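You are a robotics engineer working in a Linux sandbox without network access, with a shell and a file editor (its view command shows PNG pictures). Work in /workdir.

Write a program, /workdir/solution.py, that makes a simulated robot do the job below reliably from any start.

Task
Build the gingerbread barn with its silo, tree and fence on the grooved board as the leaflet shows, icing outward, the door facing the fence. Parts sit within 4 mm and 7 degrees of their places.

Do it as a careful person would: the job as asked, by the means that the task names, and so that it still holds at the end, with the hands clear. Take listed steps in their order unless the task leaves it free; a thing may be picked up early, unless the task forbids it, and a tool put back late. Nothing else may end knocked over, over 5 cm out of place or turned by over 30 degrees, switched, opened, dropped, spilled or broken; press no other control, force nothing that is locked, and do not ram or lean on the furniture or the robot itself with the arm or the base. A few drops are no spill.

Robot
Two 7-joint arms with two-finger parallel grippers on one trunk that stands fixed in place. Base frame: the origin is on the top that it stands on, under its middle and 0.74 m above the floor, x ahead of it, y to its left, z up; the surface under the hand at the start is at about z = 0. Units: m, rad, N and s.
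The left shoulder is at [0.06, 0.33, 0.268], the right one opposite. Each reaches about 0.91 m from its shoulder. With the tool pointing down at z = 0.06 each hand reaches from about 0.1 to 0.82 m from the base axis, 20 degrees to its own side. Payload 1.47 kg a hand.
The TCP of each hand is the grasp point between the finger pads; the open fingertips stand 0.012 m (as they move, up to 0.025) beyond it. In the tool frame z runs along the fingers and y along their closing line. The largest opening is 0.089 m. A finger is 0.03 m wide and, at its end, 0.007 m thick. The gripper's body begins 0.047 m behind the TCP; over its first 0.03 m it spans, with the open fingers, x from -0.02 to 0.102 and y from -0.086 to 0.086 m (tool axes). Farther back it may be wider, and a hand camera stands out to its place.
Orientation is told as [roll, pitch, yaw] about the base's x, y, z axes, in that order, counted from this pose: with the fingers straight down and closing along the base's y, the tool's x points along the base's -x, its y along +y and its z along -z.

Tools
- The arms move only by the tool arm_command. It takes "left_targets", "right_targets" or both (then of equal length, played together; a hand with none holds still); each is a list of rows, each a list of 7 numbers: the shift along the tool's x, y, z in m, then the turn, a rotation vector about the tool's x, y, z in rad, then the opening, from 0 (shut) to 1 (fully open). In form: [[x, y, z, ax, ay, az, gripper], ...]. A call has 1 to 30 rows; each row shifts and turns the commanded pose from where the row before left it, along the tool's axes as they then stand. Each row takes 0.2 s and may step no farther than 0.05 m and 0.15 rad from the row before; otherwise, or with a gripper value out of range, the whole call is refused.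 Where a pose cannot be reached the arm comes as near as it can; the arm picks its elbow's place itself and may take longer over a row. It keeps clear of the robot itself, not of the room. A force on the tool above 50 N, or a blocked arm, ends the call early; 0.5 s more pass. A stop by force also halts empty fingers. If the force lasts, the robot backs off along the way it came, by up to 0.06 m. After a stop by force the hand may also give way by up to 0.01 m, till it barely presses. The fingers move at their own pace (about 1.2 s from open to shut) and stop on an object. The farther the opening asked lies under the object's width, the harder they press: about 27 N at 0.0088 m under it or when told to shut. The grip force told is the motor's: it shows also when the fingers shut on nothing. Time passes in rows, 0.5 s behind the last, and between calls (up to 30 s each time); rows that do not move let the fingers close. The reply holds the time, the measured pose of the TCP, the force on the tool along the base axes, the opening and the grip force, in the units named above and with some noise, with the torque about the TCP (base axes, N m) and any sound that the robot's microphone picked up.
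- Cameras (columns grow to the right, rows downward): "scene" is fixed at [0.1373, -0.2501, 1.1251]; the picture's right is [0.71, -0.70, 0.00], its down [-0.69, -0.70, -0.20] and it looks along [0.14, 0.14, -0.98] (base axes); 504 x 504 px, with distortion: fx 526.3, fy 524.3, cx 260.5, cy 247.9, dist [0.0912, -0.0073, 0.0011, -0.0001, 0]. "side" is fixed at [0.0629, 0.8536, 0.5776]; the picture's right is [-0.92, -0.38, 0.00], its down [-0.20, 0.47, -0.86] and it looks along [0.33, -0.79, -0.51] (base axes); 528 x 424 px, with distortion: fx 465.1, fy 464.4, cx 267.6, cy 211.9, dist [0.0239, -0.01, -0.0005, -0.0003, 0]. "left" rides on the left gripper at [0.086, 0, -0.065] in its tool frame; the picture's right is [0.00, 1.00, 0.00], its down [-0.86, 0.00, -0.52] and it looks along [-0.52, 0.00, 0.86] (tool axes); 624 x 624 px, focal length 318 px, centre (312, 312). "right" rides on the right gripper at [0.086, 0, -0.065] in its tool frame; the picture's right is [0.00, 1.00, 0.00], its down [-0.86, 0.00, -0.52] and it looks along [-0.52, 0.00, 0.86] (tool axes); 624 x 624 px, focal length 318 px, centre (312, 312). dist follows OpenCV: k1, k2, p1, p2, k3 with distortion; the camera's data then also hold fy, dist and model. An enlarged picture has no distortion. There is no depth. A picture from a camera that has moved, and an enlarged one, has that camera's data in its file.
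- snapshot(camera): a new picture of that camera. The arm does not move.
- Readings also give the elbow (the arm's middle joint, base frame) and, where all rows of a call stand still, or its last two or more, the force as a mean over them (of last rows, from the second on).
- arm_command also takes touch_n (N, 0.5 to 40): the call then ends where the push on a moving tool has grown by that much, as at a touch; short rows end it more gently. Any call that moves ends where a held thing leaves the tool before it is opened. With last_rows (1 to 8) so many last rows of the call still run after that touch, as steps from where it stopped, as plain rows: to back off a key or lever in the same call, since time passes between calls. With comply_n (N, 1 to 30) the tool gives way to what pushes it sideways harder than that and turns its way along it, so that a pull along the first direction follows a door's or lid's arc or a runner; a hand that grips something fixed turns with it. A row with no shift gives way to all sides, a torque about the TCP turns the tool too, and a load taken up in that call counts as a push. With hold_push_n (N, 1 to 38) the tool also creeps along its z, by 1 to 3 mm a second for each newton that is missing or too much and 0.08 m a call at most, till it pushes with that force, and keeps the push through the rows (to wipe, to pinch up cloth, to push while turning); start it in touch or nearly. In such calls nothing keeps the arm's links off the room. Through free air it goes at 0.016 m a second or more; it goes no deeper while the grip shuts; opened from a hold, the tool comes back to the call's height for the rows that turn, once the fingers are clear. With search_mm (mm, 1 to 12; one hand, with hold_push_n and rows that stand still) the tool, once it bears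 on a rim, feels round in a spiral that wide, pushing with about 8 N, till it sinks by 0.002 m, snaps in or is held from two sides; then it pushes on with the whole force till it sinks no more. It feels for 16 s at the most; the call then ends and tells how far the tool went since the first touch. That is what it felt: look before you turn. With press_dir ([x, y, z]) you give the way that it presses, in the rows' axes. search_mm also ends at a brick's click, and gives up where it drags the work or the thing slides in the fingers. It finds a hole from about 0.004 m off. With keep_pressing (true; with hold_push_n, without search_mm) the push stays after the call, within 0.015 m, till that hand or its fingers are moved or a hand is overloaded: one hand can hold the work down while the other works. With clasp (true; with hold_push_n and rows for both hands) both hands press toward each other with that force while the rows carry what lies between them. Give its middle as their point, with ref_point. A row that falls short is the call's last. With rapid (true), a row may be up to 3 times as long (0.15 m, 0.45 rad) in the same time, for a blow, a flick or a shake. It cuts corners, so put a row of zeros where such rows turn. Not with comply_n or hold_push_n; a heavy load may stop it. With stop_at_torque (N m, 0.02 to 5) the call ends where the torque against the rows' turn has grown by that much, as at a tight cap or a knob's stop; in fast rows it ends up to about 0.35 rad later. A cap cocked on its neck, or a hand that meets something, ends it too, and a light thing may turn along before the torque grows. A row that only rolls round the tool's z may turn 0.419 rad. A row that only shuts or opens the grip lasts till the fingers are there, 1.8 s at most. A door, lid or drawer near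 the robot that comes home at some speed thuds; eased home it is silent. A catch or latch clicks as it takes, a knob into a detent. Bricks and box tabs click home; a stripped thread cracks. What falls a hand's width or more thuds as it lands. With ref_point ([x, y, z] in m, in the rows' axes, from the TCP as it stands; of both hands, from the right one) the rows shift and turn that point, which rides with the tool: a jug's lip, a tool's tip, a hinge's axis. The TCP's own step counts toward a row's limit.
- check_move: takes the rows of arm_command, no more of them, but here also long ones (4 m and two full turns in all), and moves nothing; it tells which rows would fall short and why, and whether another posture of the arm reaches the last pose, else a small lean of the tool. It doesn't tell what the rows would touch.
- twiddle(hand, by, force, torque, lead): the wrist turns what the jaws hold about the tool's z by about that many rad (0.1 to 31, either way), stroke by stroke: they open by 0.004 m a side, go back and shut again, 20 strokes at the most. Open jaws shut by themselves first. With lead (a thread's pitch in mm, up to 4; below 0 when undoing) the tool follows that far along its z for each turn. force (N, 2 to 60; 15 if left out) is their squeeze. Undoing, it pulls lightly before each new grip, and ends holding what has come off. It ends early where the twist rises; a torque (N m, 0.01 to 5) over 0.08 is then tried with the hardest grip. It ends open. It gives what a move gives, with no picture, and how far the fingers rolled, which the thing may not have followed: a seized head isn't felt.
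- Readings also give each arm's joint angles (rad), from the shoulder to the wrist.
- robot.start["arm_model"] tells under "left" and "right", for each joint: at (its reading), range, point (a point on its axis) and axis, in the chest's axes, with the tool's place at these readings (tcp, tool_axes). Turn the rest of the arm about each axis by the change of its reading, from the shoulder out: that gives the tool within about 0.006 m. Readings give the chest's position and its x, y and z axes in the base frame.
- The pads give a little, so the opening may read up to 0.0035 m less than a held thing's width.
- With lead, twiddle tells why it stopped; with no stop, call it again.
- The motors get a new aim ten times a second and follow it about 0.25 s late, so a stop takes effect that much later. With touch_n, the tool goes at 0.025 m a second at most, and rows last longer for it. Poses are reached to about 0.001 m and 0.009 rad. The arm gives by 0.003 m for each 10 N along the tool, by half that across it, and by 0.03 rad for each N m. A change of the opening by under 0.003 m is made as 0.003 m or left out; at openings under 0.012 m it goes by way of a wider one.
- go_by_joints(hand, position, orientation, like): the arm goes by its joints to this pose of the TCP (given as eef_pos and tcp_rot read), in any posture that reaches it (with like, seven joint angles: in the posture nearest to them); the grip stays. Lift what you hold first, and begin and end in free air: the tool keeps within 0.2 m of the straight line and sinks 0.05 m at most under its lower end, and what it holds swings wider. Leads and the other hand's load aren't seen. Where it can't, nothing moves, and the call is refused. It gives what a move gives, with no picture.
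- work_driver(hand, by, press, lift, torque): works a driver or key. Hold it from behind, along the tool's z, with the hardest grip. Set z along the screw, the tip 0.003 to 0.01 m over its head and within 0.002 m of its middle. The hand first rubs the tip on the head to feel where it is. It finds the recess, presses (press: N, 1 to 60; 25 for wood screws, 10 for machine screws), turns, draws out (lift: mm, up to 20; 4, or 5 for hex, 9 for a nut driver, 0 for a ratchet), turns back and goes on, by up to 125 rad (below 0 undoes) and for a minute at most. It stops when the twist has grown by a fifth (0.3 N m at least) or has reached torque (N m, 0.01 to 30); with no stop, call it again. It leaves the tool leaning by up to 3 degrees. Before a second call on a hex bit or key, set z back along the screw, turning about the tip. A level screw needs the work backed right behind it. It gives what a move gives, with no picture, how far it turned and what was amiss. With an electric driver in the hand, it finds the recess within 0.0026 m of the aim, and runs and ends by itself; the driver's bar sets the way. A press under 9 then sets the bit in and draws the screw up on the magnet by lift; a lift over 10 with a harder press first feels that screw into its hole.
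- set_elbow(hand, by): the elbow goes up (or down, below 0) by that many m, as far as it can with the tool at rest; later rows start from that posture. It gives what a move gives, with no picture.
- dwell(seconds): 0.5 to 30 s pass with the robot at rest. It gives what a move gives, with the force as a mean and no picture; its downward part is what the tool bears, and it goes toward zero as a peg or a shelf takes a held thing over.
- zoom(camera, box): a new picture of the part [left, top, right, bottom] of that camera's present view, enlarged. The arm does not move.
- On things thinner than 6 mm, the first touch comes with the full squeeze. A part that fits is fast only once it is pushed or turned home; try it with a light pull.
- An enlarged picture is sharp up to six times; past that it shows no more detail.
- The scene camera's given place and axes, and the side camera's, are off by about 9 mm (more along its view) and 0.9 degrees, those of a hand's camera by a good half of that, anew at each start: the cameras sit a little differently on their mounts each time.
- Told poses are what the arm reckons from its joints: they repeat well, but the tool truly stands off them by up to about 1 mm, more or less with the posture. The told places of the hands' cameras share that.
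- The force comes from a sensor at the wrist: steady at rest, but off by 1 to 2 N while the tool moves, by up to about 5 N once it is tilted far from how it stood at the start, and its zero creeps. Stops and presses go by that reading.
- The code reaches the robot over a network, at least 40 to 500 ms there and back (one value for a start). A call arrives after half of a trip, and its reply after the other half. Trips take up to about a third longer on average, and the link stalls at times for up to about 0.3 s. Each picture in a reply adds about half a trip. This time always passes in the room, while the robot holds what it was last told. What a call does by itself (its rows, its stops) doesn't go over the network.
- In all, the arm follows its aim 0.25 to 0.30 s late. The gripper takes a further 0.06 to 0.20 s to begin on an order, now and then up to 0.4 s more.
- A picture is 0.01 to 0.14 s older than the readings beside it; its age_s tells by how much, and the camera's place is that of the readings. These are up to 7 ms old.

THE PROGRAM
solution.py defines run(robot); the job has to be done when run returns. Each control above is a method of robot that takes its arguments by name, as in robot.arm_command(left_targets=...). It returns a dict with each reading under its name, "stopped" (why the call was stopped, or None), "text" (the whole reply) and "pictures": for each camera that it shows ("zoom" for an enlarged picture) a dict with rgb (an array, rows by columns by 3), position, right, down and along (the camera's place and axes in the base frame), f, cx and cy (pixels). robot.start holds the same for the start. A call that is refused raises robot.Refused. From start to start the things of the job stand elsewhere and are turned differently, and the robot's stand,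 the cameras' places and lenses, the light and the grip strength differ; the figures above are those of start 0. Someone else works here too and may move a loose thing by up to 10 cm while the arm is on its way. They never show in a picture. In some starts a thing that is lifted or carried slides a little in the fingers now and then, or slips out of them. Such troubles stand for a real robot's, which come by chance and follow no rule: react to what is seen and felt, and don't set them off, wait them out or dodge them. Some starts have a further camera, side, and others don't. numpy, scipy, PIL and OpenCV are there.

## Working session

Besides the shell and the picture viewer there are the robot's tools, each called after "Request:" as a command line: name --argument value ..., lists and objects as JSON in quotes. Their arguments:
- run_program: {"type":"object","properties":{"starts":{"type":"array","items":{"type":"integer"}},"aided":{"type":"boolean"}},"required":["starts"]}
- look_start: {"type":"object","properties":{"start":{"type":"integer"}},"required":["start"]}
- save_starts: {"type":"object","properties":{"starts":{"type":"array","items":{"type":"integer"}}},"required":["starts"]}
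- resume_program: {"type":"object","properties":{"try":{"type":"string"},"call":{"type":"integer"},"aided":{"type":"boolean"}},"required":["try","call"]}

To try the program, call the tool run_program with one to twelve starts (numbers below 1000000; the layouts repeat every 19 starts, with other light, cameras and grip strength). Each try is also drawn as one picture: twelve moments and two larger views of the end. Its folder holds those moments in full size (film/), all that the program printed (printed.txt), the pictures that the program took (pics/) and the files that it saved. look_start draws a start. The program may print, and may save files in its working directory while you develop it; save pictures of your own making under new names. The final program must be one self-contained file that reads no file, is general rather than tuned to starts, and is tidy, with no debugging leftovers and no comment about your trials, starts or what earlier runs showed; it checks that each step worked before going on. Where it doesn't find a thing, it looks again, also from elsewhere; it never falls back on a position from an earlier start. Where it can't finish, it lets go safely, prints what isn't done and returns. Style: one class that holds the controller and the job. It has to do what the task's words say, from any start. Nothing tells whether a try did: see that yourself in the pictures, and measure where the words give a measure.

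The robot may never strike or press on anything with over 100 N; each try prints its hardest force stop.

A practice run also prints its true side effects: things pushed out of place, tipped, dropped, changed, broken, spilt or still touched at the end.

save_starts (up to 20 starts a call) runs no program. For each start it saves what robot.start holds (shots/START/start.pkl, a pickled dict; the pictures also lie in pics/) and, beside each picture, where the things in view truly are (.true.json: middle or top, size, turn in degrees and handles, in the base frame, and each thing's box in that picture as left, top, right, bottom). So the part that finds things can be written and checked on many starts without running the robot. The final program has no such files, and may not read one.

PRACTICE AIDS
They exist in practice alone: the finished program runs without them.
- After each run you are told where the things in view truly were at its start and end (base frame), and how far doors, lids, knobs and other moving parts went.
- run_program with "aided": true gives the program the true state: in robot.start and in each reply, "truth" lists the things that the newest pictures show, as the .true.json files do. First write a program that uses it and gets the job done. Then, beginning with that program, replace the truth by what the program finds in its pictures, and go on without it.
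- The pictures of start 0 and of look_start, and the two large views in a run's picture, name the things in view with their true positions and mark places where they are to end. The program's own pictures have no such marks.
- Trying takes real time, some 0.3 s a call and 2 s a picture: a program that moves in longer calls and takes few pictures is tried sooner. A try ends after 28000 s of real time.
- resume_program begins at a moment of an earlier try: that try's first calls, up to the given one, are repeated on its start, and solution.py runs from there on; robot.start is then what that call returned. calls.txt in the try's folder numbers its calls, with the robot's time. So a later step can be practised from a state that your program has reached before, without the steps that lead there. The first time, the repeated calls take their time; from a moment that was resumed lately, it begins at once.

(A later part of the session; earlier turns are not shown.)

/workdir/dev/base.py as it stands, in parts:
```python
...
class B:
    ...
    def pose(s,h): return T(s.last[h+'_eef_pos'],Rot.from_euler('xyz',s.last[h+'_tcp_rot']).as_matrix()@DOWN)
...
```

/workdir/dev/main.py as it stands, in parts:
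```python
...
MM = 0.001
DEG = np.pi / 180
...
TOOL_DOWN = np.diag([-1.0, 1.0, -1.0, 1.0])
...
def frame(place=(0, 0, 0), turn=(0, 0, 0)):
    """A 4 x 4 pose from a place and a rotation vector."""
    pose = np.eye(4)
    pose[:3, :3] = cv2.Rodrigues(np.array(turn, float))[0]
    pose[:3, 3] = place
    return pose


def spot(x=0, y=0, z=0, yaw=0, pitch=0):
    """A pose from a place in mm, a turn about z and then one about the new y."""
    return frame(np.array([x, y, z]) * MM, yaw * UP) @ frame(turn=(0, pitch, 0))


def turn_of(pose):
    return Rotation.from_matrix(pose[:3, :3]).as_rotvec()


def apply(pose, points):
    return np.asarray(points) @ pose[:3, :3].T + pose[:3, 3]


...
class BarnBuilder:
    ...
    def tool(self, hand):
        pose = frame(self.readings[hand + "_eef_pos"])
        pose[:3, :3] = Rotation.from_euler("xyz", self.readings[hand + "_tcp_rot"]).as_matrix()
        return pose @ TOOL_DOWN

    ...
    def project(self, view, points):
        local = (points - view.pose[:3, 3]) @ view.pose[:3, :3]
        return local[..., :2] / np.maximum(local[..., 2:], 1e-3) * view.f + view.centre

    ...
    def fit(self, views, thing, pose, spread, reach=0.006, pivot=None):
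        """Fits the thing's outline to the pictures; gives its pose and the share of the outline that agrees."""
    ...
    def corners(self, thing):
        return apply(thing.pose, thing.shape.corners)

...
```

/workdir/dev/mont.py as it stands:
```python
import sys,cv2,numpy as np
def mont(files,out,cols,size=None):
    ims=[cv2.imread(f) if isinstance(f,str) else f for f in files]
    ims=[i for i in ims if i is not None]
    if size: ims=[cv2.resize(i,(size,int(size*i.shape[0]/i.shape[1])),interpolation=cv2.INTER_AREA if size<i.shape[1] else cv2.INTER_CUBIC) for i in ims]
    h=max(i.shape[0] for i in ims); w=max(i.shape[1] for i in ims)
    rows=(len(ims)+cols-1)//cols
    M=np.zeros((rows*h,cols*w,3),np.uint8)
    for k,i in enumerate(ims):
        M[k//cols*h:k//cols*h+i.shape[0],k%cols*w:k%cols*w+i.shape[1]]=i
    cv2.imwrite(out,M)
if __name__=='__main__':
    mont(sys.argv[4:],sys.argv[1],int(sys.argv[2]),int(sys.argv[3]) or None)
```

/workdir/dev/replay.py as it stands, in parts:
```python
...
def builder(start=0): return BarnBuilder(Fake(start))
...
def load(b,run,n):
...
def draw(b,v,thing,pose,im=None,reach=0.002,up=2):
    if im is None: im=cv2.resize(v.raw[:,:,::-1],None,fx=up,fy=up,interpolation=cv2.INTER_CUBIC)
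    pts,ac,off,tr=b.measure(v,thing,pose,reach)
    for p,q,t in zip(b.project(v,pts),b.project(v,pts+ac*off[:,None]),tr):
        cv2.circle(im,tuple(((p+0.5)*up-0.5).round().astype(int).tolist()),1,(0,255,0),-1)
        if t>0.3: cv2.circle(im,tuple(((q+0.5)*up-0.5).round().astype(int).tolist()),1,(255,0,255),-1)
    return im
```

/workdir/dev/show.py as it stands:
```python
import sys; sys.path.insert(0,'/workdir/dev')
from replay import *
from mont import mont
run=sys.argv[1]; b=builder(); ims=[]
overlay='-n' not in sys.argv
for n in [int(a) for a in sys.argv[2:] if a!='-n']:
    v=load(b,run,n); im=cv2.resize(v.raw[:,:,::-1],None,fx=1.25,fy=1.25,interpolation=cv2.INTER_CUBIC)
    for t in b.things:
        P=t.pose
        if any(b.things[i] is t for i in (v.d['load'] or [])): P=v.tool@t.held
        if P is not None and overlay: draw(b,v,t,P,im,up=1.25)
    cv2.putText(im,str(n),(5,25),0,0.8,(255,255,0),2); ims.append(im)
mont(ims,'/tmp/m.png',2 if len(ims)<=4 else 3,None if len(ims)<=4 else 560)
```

```bash
cd /workdir && sed -n 296,515p dev/main.py
```

```text
        yaws = (first + self.azimuth(hand, ends[0]), final + self.azimuth(hand, ends[1]))
        tilts = [frame(turn=-yaw * UP) @ frame(turn=turn_of(pose)) for yaw, pose in zip(yaws, ends)]
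        radii = [norm(pose[:2, 3] - self.shoulder[hand]) for pose in ends]
        heights = [pose[2, 3] for pose in ends]
        poses = [ends[0]]
        for t in np.linspace(0, 1, 9)[1:]:
            outward = (1 - t) * ends[0][:2, 3] + t * ends[1][:2, 3] - self.shoulder[hand]
            least = min(0.28, radii[0] + 0.8 * t, radii[1] + 0.8 * (1 - t))
            climb = min(1, 2 * t) if heights[1] > heights[0] else max(0, 2 * t - 1)
            place = np.append(self.shoulder[hand] + unit(outward) * max(norm(outward), least),
                              (1 - climb) * heights[0] + climb * heights[1])
            share = np.clip(t * 1.6 - 0.3, 0, 1) if min(radii) < 0.25 else t
            lean = tilts[0] @ frame(turn=share * turn_of(inv(tilts[0]) @ tilts[1]))
            poses.append(frame(place, (yaws[0] + share * (yaws[1] - yaws[0])) * UP) @ lean)
        return poses + [goal], final

    def can_reach(self, hand, poses):
        try:
            reply = self.robot.check_move(**{hand + "_targets": self.rows(hand, poses, 4, 4)})
        except self.robot.Refused:
            return False
        return "fall short" not in reply["text"]

    def cargo(self, hand):
        load = self.load[hand]
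        return None if load is None else apply(load.held, load.shape.corners)

    def way_to(self, hand, goal):
        return self.route(hand, self.tool(hand), goal, self.wrist(hand), self.cargo(hand))[0]

    def travel(self, hand, goal):
        self.move(hand, self.way_to(hand, goal))

    def park(self, hand):
        """Swings the arm out to its own side, high above everything."""
        side = 1 if hand == "left" else -1
        place = np.append(self.shoulder[hand] + (0.04, 0.35 * side), 0.5)
        if norm(self.tool(hand)[:3, 3] - place) > 0.02:
            wrist = np.clip(self.wrist(hand), 0.8, 2 * np.pi - 0.8)
            self.travel(hand, frame(place, (wrist + side * 84 * DEG) * UP) @ TOOL_DOWN)

    def make_room(self, hand):
        self.park(HANDS[1 - HANDS.index(hand)])

    # ------------------------------------------------------------------ seeing

    def make_view(self, picture, pose):
        """A picture with its camera and with maps of how much each pixel looks like each material."""
        rgb = cv2.GaussianBlur(picture["rgb"].astype(np.float32), (0, 0), 0.8)
        logs = np.log(rgb + 8)
        warm, yellow = logs[..., 0] - logs[..., 1], logs[..., 1] - logs[..., 2]
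        maps = {"biscuit": ramp(warm - 0.1 * yellow, 0.2, 0.33) * ramp(warm - 0.5 * yellow, 0.6, 0.4),
                "red": ramp(warm - 0.5 * yellow, 0.4, 0.7),
                "blue": ramp(warm + yellow, -0.1, -0.3),
                "white": rgb.min(2) / 255}
        return SimpleNamespace(pose=pose, f=picture["f"], centre=np.array([picture["cx"], picture["cy"]]) - 0.5,
                               rgb=rgb, maps=maps, size=np.array(rgb.shape[1::-1]), hand=None)

    def project(self, view, points):
        local = (points - view.pose[:3, 3]) @ view.pose[:3, :3]
        return local[..., :2] / np.maximum(local[..., 2:], 1e-3) * view.f + view.centre

    def look(self, hand, points=None, margin=0.012):
        """A picture from a hand's camera, enlarged on the points if there are any."""
        tool = self.tool(hand)
        whole = self.robot.start["pictures"][hand]
        width = whole["rgb"].shape[0]
        side = width
        if points is not None:
            lens = SimpleNamespace(pose=tool @ self.mount[hand], f=whole["f"],
                                   centre=np.array([whole["cx"], whole["cy"]]))
            cloud = np.vstack([points + sign * margin * axis for axis in np.eye(3) for sign in (-1, 1)])
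            pixels = np.clip(self.project(lens, cloud), 0, width)
            side = int(np.clip(np.ptp(pixels, axis=0).max(), width / 6, width))
        if side > 0.9 * width:
            picture = self.robot.snapshot(camera=hand)["pictures"][hand]
        else:
            left, top = np.clip((pixels.min(0) + pixels.max(0) - side) / 2, 0, width - side).astype(int).tolist()
            picture = self.robot.zoom(camera=hand, box=[left, top, left + side, top + side])["pictures"]["zoom"]
        axes = np.c_[picture["right"], picture["down"], picture["along"]] @ self.nominal_mount[:3, :3].T
        tool[:3, :3] = Rotation.from_matrix(axes).as_matrix()
        view = self.make_view(picture, tool @ self.mount[hand])
        view.hand, view.tool, view.fingers = hand, tool, self.hand_model(self.opening(hand))
        return view

    def outline(self, view, thing, pose):
        """The thing's edge points that should show: their paints, places, outward and running directions."""
        shape, eye = thing.shape, apply(inv(pose), view.pose[:3, 3])
        rays = unit(eye - shape.points)
        facing, other = (rays * shape.first).sum(1), (rays * shape.second).sum(1)
        creased = thing.kind == "board"
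        chosen = np.flatnonzero((shape.first[:, 2] > 0.9) & (facing > 0) if creased else facing * other < 0)
        points, rays, first, second = shape.points[chosen], rays[chosen], shape.first[chosen], shape.second[chosen]
        across = unit(np.cross(shape.along[chosen], rays))
        across *= np.sign((across * (second + first * (facing[chosen] * other[chosen] < 0)[:, None])).sum(1))[:, None]
        if creased:
            shown = ~blocked(shape, points + 2e-4 * first, eye, 1e-5)
        else:
            shown = ~blocked(shape, points + 8e-4 * across - 0.2 * rays, eye)
            rounding = ((first + second) * across).sum(1) / (1 + (first * second).sum(1)) - 1
            points = points - shape.bevel * rounding[:, None] * across
        points, across, rays = apply(pose, points), across @ pose[:3, :3].T, rays @ pose[:3, :3].T
        pixels = self.project(view, points)
        shown &= ((pixels > 3) & (pixels < view.size - 4)).all(1)
        screens = [(t.shape, t.pose) for t in self.things if t is not thing and t.pose is not None]
        for screen, place in screens + ([(view.fingers, view.tool)] if view.hand else []):
            sight = apply(place, screen.middle) - points
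            near = shown & (norm(np.cross(sight, rays), axis=1) < screen.radius + 0.003)
            if near.any():
                behind = 0.3 * (screen.paint == shape.paint)
                for side in (-1e-3, 1e-3):
                    probe = points[near] + side * across[near] - behind * rays[near]
                    shown[near] &= ~blocked(screen, apply(inv(place), probe), apply(inv(place), view.pose[:3, 3]))
        chosen = chosen[shown]
        return shape.paints[chosen], points[shown], across[shown], shape.along[chosen] @ pose[:3, :3].T

    def measure(self, view, thing, pose, reach):
        """For each outline point: place, outward direction, offset of the edge seen there, and trust in it."""
        paints, points, across, along = self.outline(view, thing, pose)
        if len(points) == 0:
            return points, across, np.zeros(0), np.zeros(0)
        pixels = self.project(view, points)
        tangent = unit(self.project(view, points + 1e-4 * along) - pixels)
        normal = tangent[:, ::-1] * (-1, 1)
        scale = ((self.project(view, points + 1e-4 * across) - pixels) * normal).sum(1) / 1e-4
        normal, scale = normal * np.sign(scale)[:, None], np.maximum(np.abs(scale), 1)
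        half = int(np.clip(reach * np.median(scale), 3, 90)) + 4
        steps = np.arange(-half, half + 1)
        line = pixels[:, None] + steps[None, :, None] * normal[:, None]
        grids = [(line + k * tangent[:, None]).astype(np.float32) for k in (-1.5, 0, 1.5)]

        def profile(image):
            return sum(cv2.remap(image, g, None, cv2.INTER_LINEAR, borderMode=cv2.BORDER_REPLICATE) for g in grids) / 3

        colours = profile(view.rgb)
        slope = norm(colours[:, 4:-2] - colours[:, 2:-4], axis=2)
        likeness = sum(profile(view.maps[p]) * (paints == p)[:, None] for p in set(paints))
        drop = np.clip(likeness[:, :-6] - likeness[:, 6:], 0, 1)
        crest = np.zeros(slope.shape, bool)
        crest[:, 1:-1] = (slope[:, 1:-1] >= slope[:, :-2]) & (slope[:, 1:-1] > slope[:, 2:])
        merit = crest * np.sqrt(slope * drop) * np.exp(-0.5 * (steps[3:-3] / np.maximum(reach * scale, 2)[:, None]) ** 2)
        row, best = np.arange(len(points)), np.clip(merit.argmax(1), 1, slope.shape[1] - 2)
        before, top, after = slope[row, best - 1], slope[row, best], slope[row, best + 1]
        fine = np.clip(0.5 * (before - after) / np.minimum(before - 2 * top + after, -1e-6), -1, 1)
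        trust = crest[row, best] * ramp(drop[row, best], 0.05, 0.3) * ramp(top, 4, 20)
        return points, across, (steps[3:-3][best] + fine) / scale, trust

    @staticmethod
    def levers(points, across, pose):
        """How far each edge point goes outward as a frame shifts along and turns about its own axes."""
        return np.c_[across @ pose[:3, :3], np.cross(points - pose[:3, 3], across) @ pose[:3, :3]]

    @staticmethod
    def solve(levers, offsets, trust, reach, spread, so_far):
        """The robust least-squares step, held toward the first guess as tightly as the spread says."""
        step, hold = np.zeros(len(spread)), np.asarray(spread, float) ** -2
        for _ in range(8):
            weights = trust / (1 + ((offsets - levers @ step) / (0.4 * reach)) ** 2) ** 2 / 5e-4 ** 2
            step = np.linalg.solve(levers.T @ (levers * weights[:, None]) + np.diag(hold),
                                   levers.T @ (weights * offsets) - hold * so_far)
        return step

    def fit(self, views, thing, pose, spread, reach=0.006, pivot=None):
        """Fits the thing's outline to the pictures; gives its pose and the share of the outline that agrees."""
        pivot = frame(pose[:3, 3]) if pivot is None else pivot
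        inside, total = inv(pivot) @ pose, np.zeros(6)
        for span in np.geomspace(max(reach, 0.002), 0.001, 7):
            now = pivot @ frame(total[:3], total[3:])
            found = [self.measure(view, thing, now @ inside, span) for view in views]
            points, across, offsets, trust = (np.concatenate(column) for column in zip(*found))
            levers = self.levers(points, across, now)
            step = self.solve(levers, offsets, trust, span, spread, total)
            total += step
        slack = max(6e-4, 0.8 * norm(pose[:3, 3] - views[0].pose[:3, 3]) / views[0].f)
        agree = (trust > 0.3) & (np.abs(offsets - levers @ step) < slack)
        return pivot @ frame(total[:3], total[3:]) @ inside, agree.sum() / max(len(agree), 25)

    def aim_camera(self, hand, target, eye, yaw, pitch=0.0):
        """The tool pose that puts the camera at the eye."""
        pose = frame(turn=yaw * UP) @ frame(turn=(0, pitch, 0)) @ TOOL_DOWN
        pose[:3, 3] = eye - pose[:3, :3] @ self.mount[hand][:3, 3]
        return pose

    def calibrate(self, hand):
        """Finds how the camera sits on the hand, from pictures of the board from all round."""
        self.make_room(hand)
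        board, views = self.board, []
        middle = board.pose[:3, 3]
        base = self.azimuth(hand, board.pose)
        plan = [(40, 15, 0.30, 0), (100, -25, 0.34, -20), (160, 25, 0.29, 0), (205, -25, 0.36, 10),
                (260, 25, 0.33, -20), (320, -20, 0.29, 0)]
        for wrist, aside, height, pitch in plan if self.wrist(hand) < np.pi else plan[::-1]:
            for shift, lean in ((aside, pitch), (-aside, pitch), (aside, 0), (-aside, 0), (0, 15)):
                yaw = base + wrist * DEG
                offset = height * np.array([-np.tan((12 - lean) * DEG), np.tan(shift * DEG), 1])
                goal = self.aim_camera(hand, middle, middle + apply(frame(turn=yaw * UP), offset), yaw, lean * DEG)
                way = self.way_to(hand, goal)
                if norm(goal[:2, 3] - self.shoulder[hand]) > 0.16 and self.can_reach(hand, way):
                    self.move(hand, way)
                    views.append(self.look(hand, apply(board.pose, board.shape.corners), 0.025))
                    break
        if len(views) < 3:
            raise Trouble(f"the {hand} camera cannot get round the board")
        self.adjust_mount(hand, views)

    def adjust_mount(self, hand, views):
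        """Fits the camera's mount and the board's pose to all the pictures together."""
        board = self.board
        first_pose, first_mount, total = frame(-board.pose[2, 3] * UP) @ board.pose, self.mount[hand], np.zeros(12)
        spread = [0.02, 0.02, 0.0003, 1e-4, 1e-4, 0.1] + [0.006] * 3 + [0.012] * 3
        for span in np.geomspace(0.016, 0.001, 14):
            pose, levers, offsets, trusts = first_pose @ frame(total[:3], total[3:6]), [], [], []
            for view in views:
                view.pose = view.tool @ first_mount @ frame(total[6:9], total[9:])
                points, across, offset, trust = self.measure(view, board, pose, span)
                levers.append(np.c_[self.levers(points, across, pose), -self.levers(points, across, view.pose)])
                offsets.append(offset)
                trusts.append(trust)
            offsets, trusts = np.concatenate(offsets), np.concatenate(trusts)
            total += self.solve(np.vstack(levers), offsets, 0.2 * trusts, span, spread, total)
```

```bash
cd /workdir && sed 's/  */ /g' runs/013_start0/printed.txt | cut -c1-220 | tail -50; python3 dev/show.py runs/013_start0 126 133 134 141
```

```text
[94 t=162.9] refine board 0.8446 [-0.43 -0.72 0.14] [0.17 0.14 0.15]
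[96 t=165.9] above [ 0.45 0.05 -0.13] [ 3.23 -3.75 0.62]
[98 t=176.5] lowered wall True -2.613e-05 [0.2, -0.1, 0.4] [0.04, 0.02, 0.01] [ 0.2 -0.02 -0.03]
[102 t=180.6] refine board 0.5469 [0.01 0.21 0.12] [ 0.17 -0.54 -0.5 ]
[102 t=180.6] inspect wall 0.9194 [ 0. -0.07 -0.09] [ 0.73 1.22 -7.04]
[103 t=180.6] plan wall left 0 0.5484 [10.93 18.85]
[105 t=186.0] refine wall 1 [0.45 0.47 0.09] [ 0.01 -0.15 -6.23]
[109 t=192.1] gripped wall 6.1 25.7 [0.4, 0.2, 0.2]
 truth-in-hand [-0.22 0.31 0.44] yaw -0.0 tilt 0 open 6.1
[112 t=198.9] in hand wall 0.8852 [-4.13 -0.17 1.36] [ 10.6 -27.84 -5.46]
 truth-in-hand [ 0.78 0.43 -0.56] yaw -0.0 tilt 0 open 6.1
[113 t=198.9] refine board 0.8471 [0.79 0.57 0.32] [-0.33 3.51 -0.59]
[115 t=201.8] above [0.8 0.08 0.07] [ 0.7 5.56 -0.43]
[117 t=212.4] lowered wall True -0.0005342 [0.2, -0.1, -0.2] [0.04, 0.02, 0.0] [ 0.06 -0.2 -0.53]
[121 t=216.6] refine board 0.5818 [-0.13 -0.59 0.1 ] [ 0.15 -0.4 -0.94]
[121 t=216.6] inspect wall 0.9344 [ 0.02 -0.43 -0.11] [ 8.93 2.6 -4.9 ]
[123 t=223.8] plan roof right 0 2.545 [ 9.4 12.13]
[126 t=233.6] refine roof 1 [ 0.51 -0.45 -0.17] [0.01 0.23 4.84]
[130 t=239.5] gripped roof 17.1 26.5 [0.7, -0.7, 0.7]
 truth-in-hand [ 1.07 0.42 -1.36] yaw -0.6 tilt 40 open 16.7
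[133 t=244.9] in hand roof 0.4135 [-2.66 -0.77 2.8 ] [ 26.31 -72.7 -12.07]
 truth-in-hand [ 1.07 0.42 -1.36] yaw -0.6 tilt 40 open 16.7
[134 t=244.9] refine board 0.8947 [-0.16 -0.5 -0.17] [0.3 0.19 0.66]
[136 t=247.8] above [-0.12 0.6 -0.01] [ 2.11 -0.21 4.17]
[137 t=251.9] lowered roof True 0.002351 [0.5, -0.9, 1.4] [-0.08, -0.01, 0.05] [ 0.11 -2.29 1.15]
[141 t=256.0] refine board 0.6011 [ 0.51 0.27 -0.23] [-0.22 -0.79 -6.69]
[141 t=256.0] inspect roof 0.01449 [-0.33 -0.01 -0.18] [ 0.22 -0.17 -8.34]
 [142 check_move] right hand would fall short: row 16, 17, 18, 19, 20, 21 (row 16: joint 1, 6 at its end (1 is at the shoulder); short by 0.019 m and 0.087 rad; another posture of the arm 
[143 t=256.0] plan roof right 1 2.442 [ 9.51 11.76]
[145 t=261.3] refine roof 0.9822 [ 0.03 -0.23 -0.14] [-0.16 0.54 -0.93]
Traceback (most recent call last):
 File "solution.py", line 839, in run
 (cls or MODE)(spy).build()
 ~~~~~~~~~~~~~~~~~~~~~~~~^^
 File "solution.py", line 766, in build
 self.install(part)
 ~~~~~~~~~~~~^^^^^^
 File "solution.py", line 861, in _install
 inner(self, part)
 ~~~~~^^^^^^^^^^^^
 File "solution.py", line 755, in install
 self.pick(option.hand, part, option.grasp)
 ~~~~~~~~~^^^^^^^^^^^^^^^^^^^^^^^^^^^^^^^^^
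 File "solution.py", line 673, in pick
 self.move(hand, [take], 0.005, touch_n=6)
 ~~~~~~~~~^^^^^^^^^^^^^^^^^^^^^^^^^^^^^^^^
 File "solution.py", line 264, in move
 raise Trouble(f"the {hand} hand did not arrive ({stopped or 'out of reach'})")
<run_path>.Trouble: the right hand did not arrive (stopped in row 3 (right hand): the force on the tool changed by as much as was asked; the commanded pose now lies on the row's line, as far along as the tool got)
cpu 6.033490427
```

View /tmp/m.png

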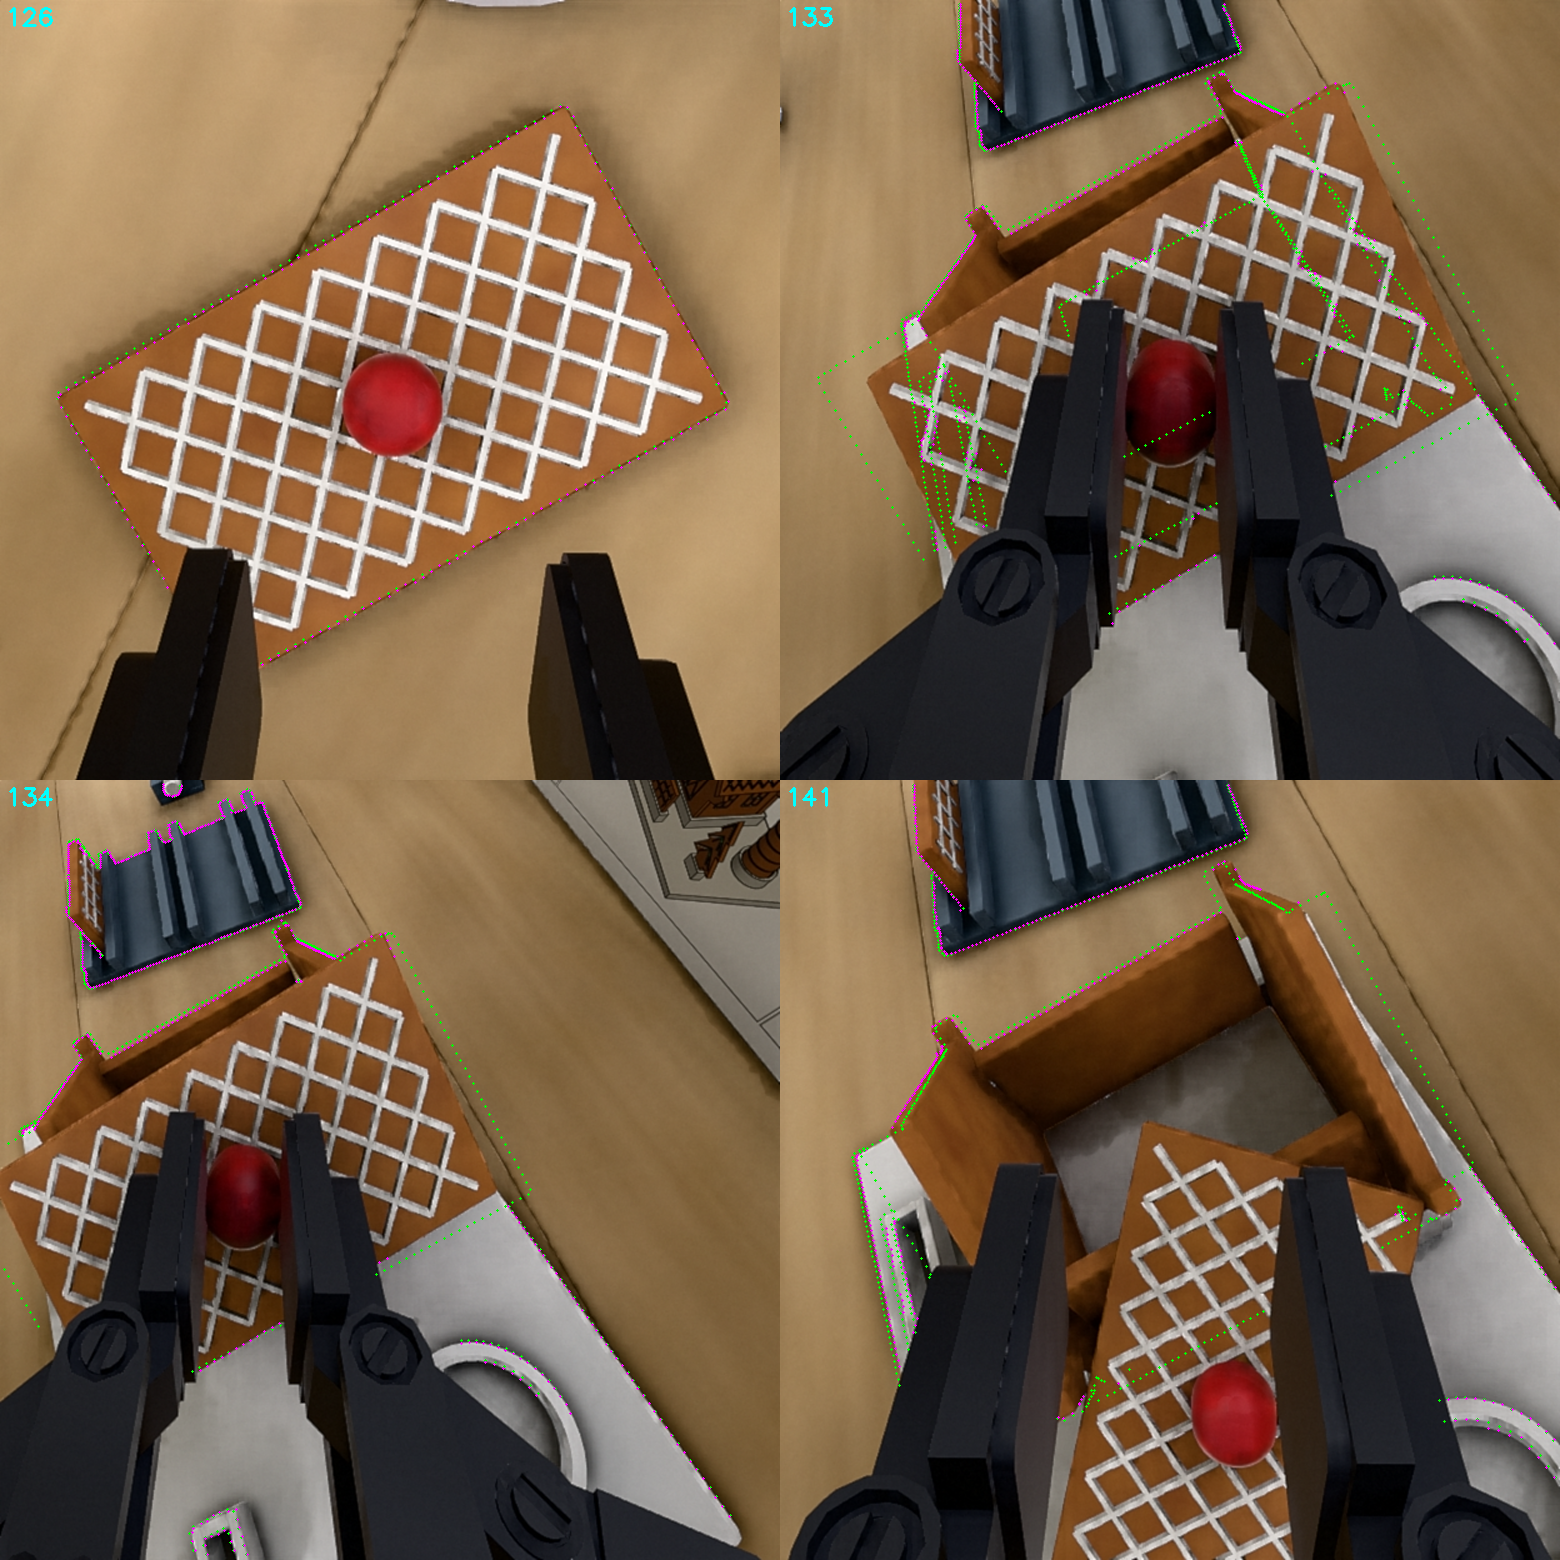

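```bash
cd /workdir && python3 - <<'E'
import sys; sys.path.insert(0,'dev')
from replay import *
run='runs/013_start0'; b=builder()
for n in (126,133,141):
    v=load(b,run,n)
    print(n,'cam',v.pose[:3,3]*1000,'f',v.f,v.centre)
    for t in v.d['truth']:
        if 'roof' in t['name']: print('  ',t)
    for i,t in enumerate(b.things):
        if t.kind=='roof':
            P=t.pose if i not in v.d['load'] else v.tool@t.held
            print('  mine',P[:3,3]*1000, turn_of(P)/DEG, 'dist',norm(P[:3,3]-v.pose[:3,3]))
print(b.shapes['roof'].corners.min(0),b.shapes['roof'].corners.max(0))
E
cat shots/0/pics/*scene*.true.json | python3 -c "
import json,sys
d=json.load(sys.stdin)
for t in (d if isinstance(d,list) else d.get('things',d)): print(t)" | cut -c1-300
```

```text
126 cam [ 96.29 206.98 192.98] f 737.1 [308. 308.]
   {'name': 'gingerbread roof', 'centre': [0.103, 0.193, 0.012], 'size': [0.069, 0.118, 0.024], 'yaw': -34.0, 'tilt': 0, 'foot_top_z': [0.0, 0.025]}
   {'name': 'gingerbread roof', 'centre': [0.378, -0.464, 0.012], 'size': [0.069, 0.118, 0.024], 'yaw': -71.0, 'tilt': 0, 'foot_top_z': [0.0, 0.025]}
  mine [103. 193.   0.] [  0.   0. -34.] dist 0.19360180692042814
  mine [ 378. -464.    0.] [  0.   0. -71.] dist 0.7528741010651596
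133 cam [370.73   2.74 231.96] f 535.9 [306.4 146.2]
   {'name': 'gingerbread roof', 'centre': [0.341, 0.045, 0.113], 'size': [0.069, 0.118, 0.024], 'yaw': -83.0, 'tilt': 40, 'foot_top_z': [0.081, 0.145]}
   {'name': 'gingerbread roof', 'centre': [0.378, -0.464, 0.012], 'size': [0.069, 0.118, 0.024], 'yaw': -71.0, 'tilt': 0, 'foot_top_z': [0.0, 0.025]}
  mine [339.33  53.46 102.65] [ 28.59  32.78 -78.81] dist 0.1423986844864176
  mine [ 378. -464.    0.] [  0.   0. -71.] dist 0.5212535798846217
141 cam [373.75 -30.24 267.49] f 726.3 [303.5 180.1]
   {'name': 'gingerbread roof', 'centre': [0.329, 0.017, 0.053], 'size': [0.069, 0.118, 0.024], 'yaw': -31.0, 'tilt': 32, 'foot_top_z': [0.007, 0.099]}
   {'name': 'gingerbread roof', 'centre': [0.378, -0.464, 0.012], 'size': [0.069, 0.118, 0.024], 'yaw': -71.0, 'tilt': 0, 'foot_top_z': [0.0, 0.025]}
  mine [337.42  67.12  83.56] [ 28.68  32.77 -79.03] dist 0.21125470333508453
  mine [ 378. -464.    0.] [  0.   0. -71.] dist 0.509625866867201
[-0.03 -0.06  0.  ] [0.03 0.06 0.02]
{'name': 'grooved cake board', 'centre': [0.315, 0.054, 0.01], 'size': [0.23, 0.184, 0.02], 'yaw': -83.0, 'tilt': 0, 'foot_top_z': [0.0, 0.02], 'box': [163, 143, 293, 264]}
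{'name': 'door gable', 'centre': [0.377, 0.279, 0.055], 'size': [0.126, 0.007, 0.098], 'yaw': -94.0, 'tilt': 0, 'foot_top_z': [0.006, 0.104], 'box': [157, 86, 195, 132]}
{'name': 'window gable', 'centre': [0.317, -0.193, 0.055], 'size': [0.126, 0.007, 0.098], 'yaw': -96.0, 'tilt': 0, 'foot_top_z': [0.006, 0.104], 'box': [289, 250, 329, 298]}
{'name': 'gingerbread wall', 'centre': [0.325, 0.282, 0.034], 'size': [0.086, 0.007, 0.056], 'yaw': -94.0, 'tilt': 0, 'foot_top_z': [0.006, 0.062], 'box': [144, 107, 175, 145]}
{'name': 'gingerbread roof', 'centre': [0.103, 0.193, 0.012], 'size': [0.069, 0.118, 0.024], 'yaw': -34.0, 'tilt': 0, 'foot_top_z': [0.0, 0.025], 'box': [97, 196, 136, 252]}
{'name': 'gingerbread wall', 'centre': [0.265, -0.187, 0.034], 'size': [0.086, 0.007, 0.056], 'yaw': -96.0, 'tilt': 0, 'foot_top_z': [0.006, 0.062], 'box': [275, 272, 304, 308]}
{'name': 'gingerbread roof', 'centre': [0.378, -0.464, 0.012], 'size': [0.069, 0.118, 0.024], 'yaw': -71.0, 'tilt': 0, 'foot_top_z': [0.0, 0.025], 'box': [393, 315, 447, 380]}
{'name': 'peppermint stick', 'centre': [0.353, 0.419, 0.02], 'size': [0.012, 0.012, 0.112], 'yaw': 170.0, 'tilt': 90, 'foot_top_z': [0.014, 0.026], 'box': [114, 62, 145, 102]}
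{'name': 'gingerbread silo', 'centre': [0.439, -0.202, 0.043], 'size': [0.038, 0.038, 0.086], 'yaw': -44.0, 'tilt': 0, 'foot_top_z': [0.0, 0.086], 'box': [340, 227, 358, 251]}
{'name': 'candy dome', 'centre': [0.434, -0.113, 0.015], 'size': [0.04, 0.04, 0.03], 'yaw': -171.0, 'tilt': 0, 'foot_top_z': [0.0, 0.031], 'box': [309, 206, 328, 225]}
{'name': 'gingerbread tree', 'centre': [0.214, -0.181, 0.044], 'size': [0.054, 0.007, 0.076], 'yaw': -96.0, 'tilt': 0, 'foot_top_z': [0.006, 0.082], 'box': [261, 295, 278, 316]}
{'name': 'gingerbread fence', 'centre': [0.274, 0.286, 0.025], 'size': [0.068, 0.007, 0.038], 'yaw': -94.0, 'tilt': 0, 'foot_top_z': [0.006, 0.044], 'box': [130, 127, 155, 157]}
{'name': 'gingerbread leaflet', 'centre': [0.614, 0.113, 0.133], 'size': [0.42, 0.193, 0.265], 'yaw': -96.0, 'tilt': 0, 'foot_top_z': [0.0, 0.265], 'box': [221, -13, 412, 190]}
{'name': 'biscuit rest', 'centre': [0.265, -0.187, 0.009], 'size': [0.1, 0.136, 0.018], 'yaw': -96.0, 'tilt': 0, 'foot_top_z': [0.0, 0.018], 'box': [250, 256, 327, 329]}
{'name': 'biscuit rest', 'centre': [0.325, 0.282, 0.009], 'size': [0.1, 0.136, 0.018], 'yaw': -94.0, 'tilt': 0, 'foot_top_z': [0.0, 0.018], 'box': [126, 102, 199, 166]}
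{'name': 'mixing bowl', 'centre': [0.585, -0.45, 0.058], 'size': [0.246, 0.24, 0.116], 'yaw': -90.0, 'tilt': 0, 'foot_top_z': [0.0, 0.116], 'box': [450, 206, 521, 330]}
```

```bash
cd /workdir && python3 - <<'E'
import sys; sys.path.insert(0,'dev')
from replay import *
from scipy.optimize import least_squares
run='runs/013_start0'; b=builder()
v=load(b,run,133)
t=[t for i,t in enumerate(b.things) if i in v.d['load']][0]
P=v.tool@t.held
C=np.array([(x,y,6.7) for x in (-34.6,34.6) for y in (-59.1,59.1)])*MM
print('pred',(b.project(v,apply(P,C))+0.5)*2)
print('depth',((apply(P,C)-v.pose[:3,3])@v.pose[:3,:3])*1000)
print('tool',v.tool, turn_of(v.tool@inv(TOOL_DOWN))/DEG)
print('held',t.held)
print(v.d['pic'])
real=np.array([(138,605),(897,133),(1115,635)])/2-0.5
pred=b.project(v,apply(P,C)); idx=[np.argmin(norm(pred-r,axis=1)) for r in real]
def res(x):
    Q=P@frame((0,0,0.015))@frame(x[:3],x[3:])@frame((0,0,-0.015))
    return np.r_[(b.project(v,apply(Q,C[idx]))-real).ravel(), x[:3]*100]
r=least_squares(res,np.zeros(6)); print(r.x[:3]*1000,r.x[3:]/DEG,r.fun)
E
```

```text
pred [[  56.69  607.41]
 [ 913.7   132.34]
 [ 339.3  1081.67]
 [1184.51  636.61]]
depth [[-68.02  38.34 130.85]
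 [ 35.27 -18.94 126.04]
 [-34.38  98.72 134.22]
 [ 68.91  41.44 129.41]]
tool [[ 0.4   0.91  0.11  0.34]
 [ 0.34 -0.26  0.9   0.03]
 [ 0.85 -0.32 -0.41  0.13]
 [ 0.    0.    0.    1.  ]] [  47.85   60.84 -102.68]
held [[-0.76  0.44  0.47 -0.02]
 [ 0.5   0.87 -0.   -0.  ]
 [-0.41  0.23 -0.88  0.03]
 [ 0.    0.    0.    1.  ]]
{'position': array([ 0.37, -0.  ,  0.23]), 'right': array([ 0.91, -0.26, -0.32]), 'down': array([-0.4 , -0.76, -0.52]), 'along': array([-0.11,  0.6 , -0.79]), 'f': 535.9, 'cx': 306.9, 'cy': 146.7, 'age_s': 0.037}
[  3.44  -2.43 -15.07] [5.69 4.82 1.15] [-5.85 -6.39 -4.59 14.23 10.45 -9.15  0.34 -0.24 -1.51]
```

```bash
cd /workdir && python3 - <<'E'
import sys; sys.path.insert(0,'dev')
from replay import *
from scipy.optimize import least_squares
run='runs/013_start0'; b=builder()
v=load(b,run,133)
t=[t for i,t in enumerate(b.things) if i in v.d['load']][0]
P=v.tool@t.held
C=np.array([(x,y,6.7) for x in (-34.6,34.6) for y in (-59.1,59.1)])*MM
real=np.array([(138,605),(897,133),(1115,635)])/2-0.5
pred=b.project(v,apply(P,C)); idx=[np.argmin(norm(pred-r,axis=1)) for r in real]
def res(x):
    Q=P@frame((0,0,0.015))@frame(x[:3],x[3:])@frame((0,0,-0.015))
    return (b.project(v,apply(Q,C[idx]))-real).ravel()
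rng=np.random.default_rng(0); seen=[]
for k in range(40):
    r=least_squares(res,np.r_[rng.normal(0,.01,3),rng.normal(0,.4,3)])
    if r.cost<1 and not any(norm(r.x-s)<1e-2 for s in seen):
        seen.append(r.x); x=r.x; Q=P@frame((0,0,0.015))@frame(x[:3],x[3:])@frame((0,0,-0.015))
        print(r.x[:3]*1000,r.x[3:]/DEG,'4th',(b.project(v,apply(Q,C[2:3]))+.5)*2,'knob',(b.project(v,apply(Q,[(0,0,.02)]))+.5)*2, 'centre',apply(Q,(0,0,.012)),'tilt',np.arccos(Q[2,2])/DEG)
print(b.project(v,apply(P,[(0,0,.02)]))*2)
cv2.imwrite('/tmp/m.png',cv2.resize(v.raw[:,:,::-1],None,fx=2,fy=2,interpolation=cv2.INTER_CUBIC))
E
grep -n "" runs/013_start0/calls.txt | sed -n 124,142p | cut -c1-200
```

```text
[-30.05 -14.19  26.48] [ 17.38 -72.6   -7.8 ] 4th [[-286.31 1210.08]] knob [[268.55 512.32]] centre [0.33 0.05 0.15] tilt 35.34704762142908
[-2.02 38.59 42.92] [-64.95   2.8   -4.11] 4th [[1201.4  2779.16]] knob [[1137.48  591.62]] centre [0.38 0.02 0.15] tilt 74.07964596140232
[[615.43 665.85]]
124:124 231.0 s arm_command
125:125 233.6 s arm_command
126:126 233.7 s zoom
127:127 234.9 s arm_command
128:128 237.3 s arm_command
129:129 238.5 s arm_command
130:130 239.5 s arm_command
131:131 241.1 s arm_command
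132:132 244.9 s arm_command
133:133 244.9 s zoom
134:134 245.1 s zoom
135:135 246.6 s arm_command
136:136 247.8 s arm_command
137:137 251.9 s arm_command
138:138 253.1 s arm_command
139:139 254.1 s arm_command
140:140 256.0 s arm_command
141:141 256.1 s zoom
142:142 256.4 s check_move
```

View /tmp/m.png

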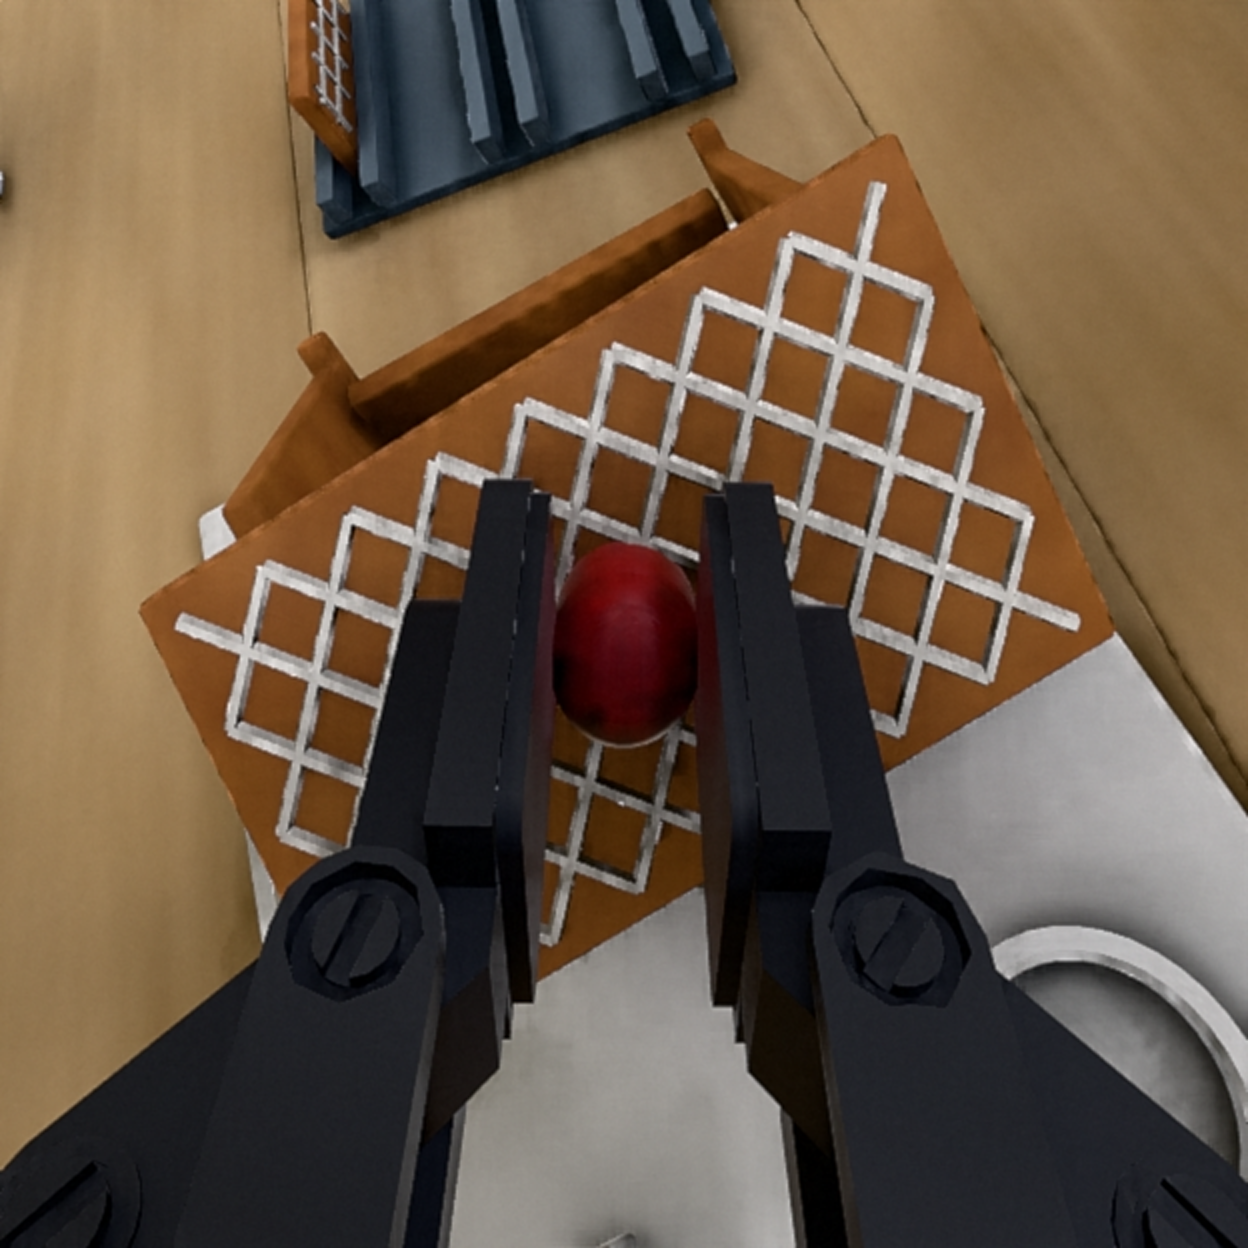

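```bash
cd /workdir && python3 - <<'E'
import sys; sys.path.insert(0,'dev')
from replay import *
run='runs/013_start0'; b=builder()
v=load(b,run,141)
t=[t for t in b.things if t.kind=='roof'][0]
best=None
for az in range(0,360,20):
    R=frame(turn=32*DEG*np.array([np.cos(az*DEG),np.sin(az*DEG),0]))@spot(yaw=-31*DEG)
    P=frame(np.array([0.329,0.017,0.053]))@R@spot(z=-12)
    Q,s=b.fit([v],t,P,[.002,.002,.002,.1,.1,.1],0.008)
    if best is None or s>best[0]: best=(s,az,Q,P)
print(best[:2])
im=draw(b,v,t,best[2]); cv2.imwrite('/tmp/m.png',im)
E
ls runs/013_start0/film; tail -5 runs/013_start0/calls.txt
```

```text
(np.float64(0.8571428571428571), 60)
00_0s.png
01_13s.png
02_26s.png
03_51s.png
04_72s.png
05_93s.png
06_109s.png
07_134s.png
08_163s.png
09_199s.png
10_224s.png
11_264s.png
143 256.5 s check_move
144 261.3 s arm_command
145 261.4 s zoom
146 262.7 s arm_command
147 263.9 s arm_command
```

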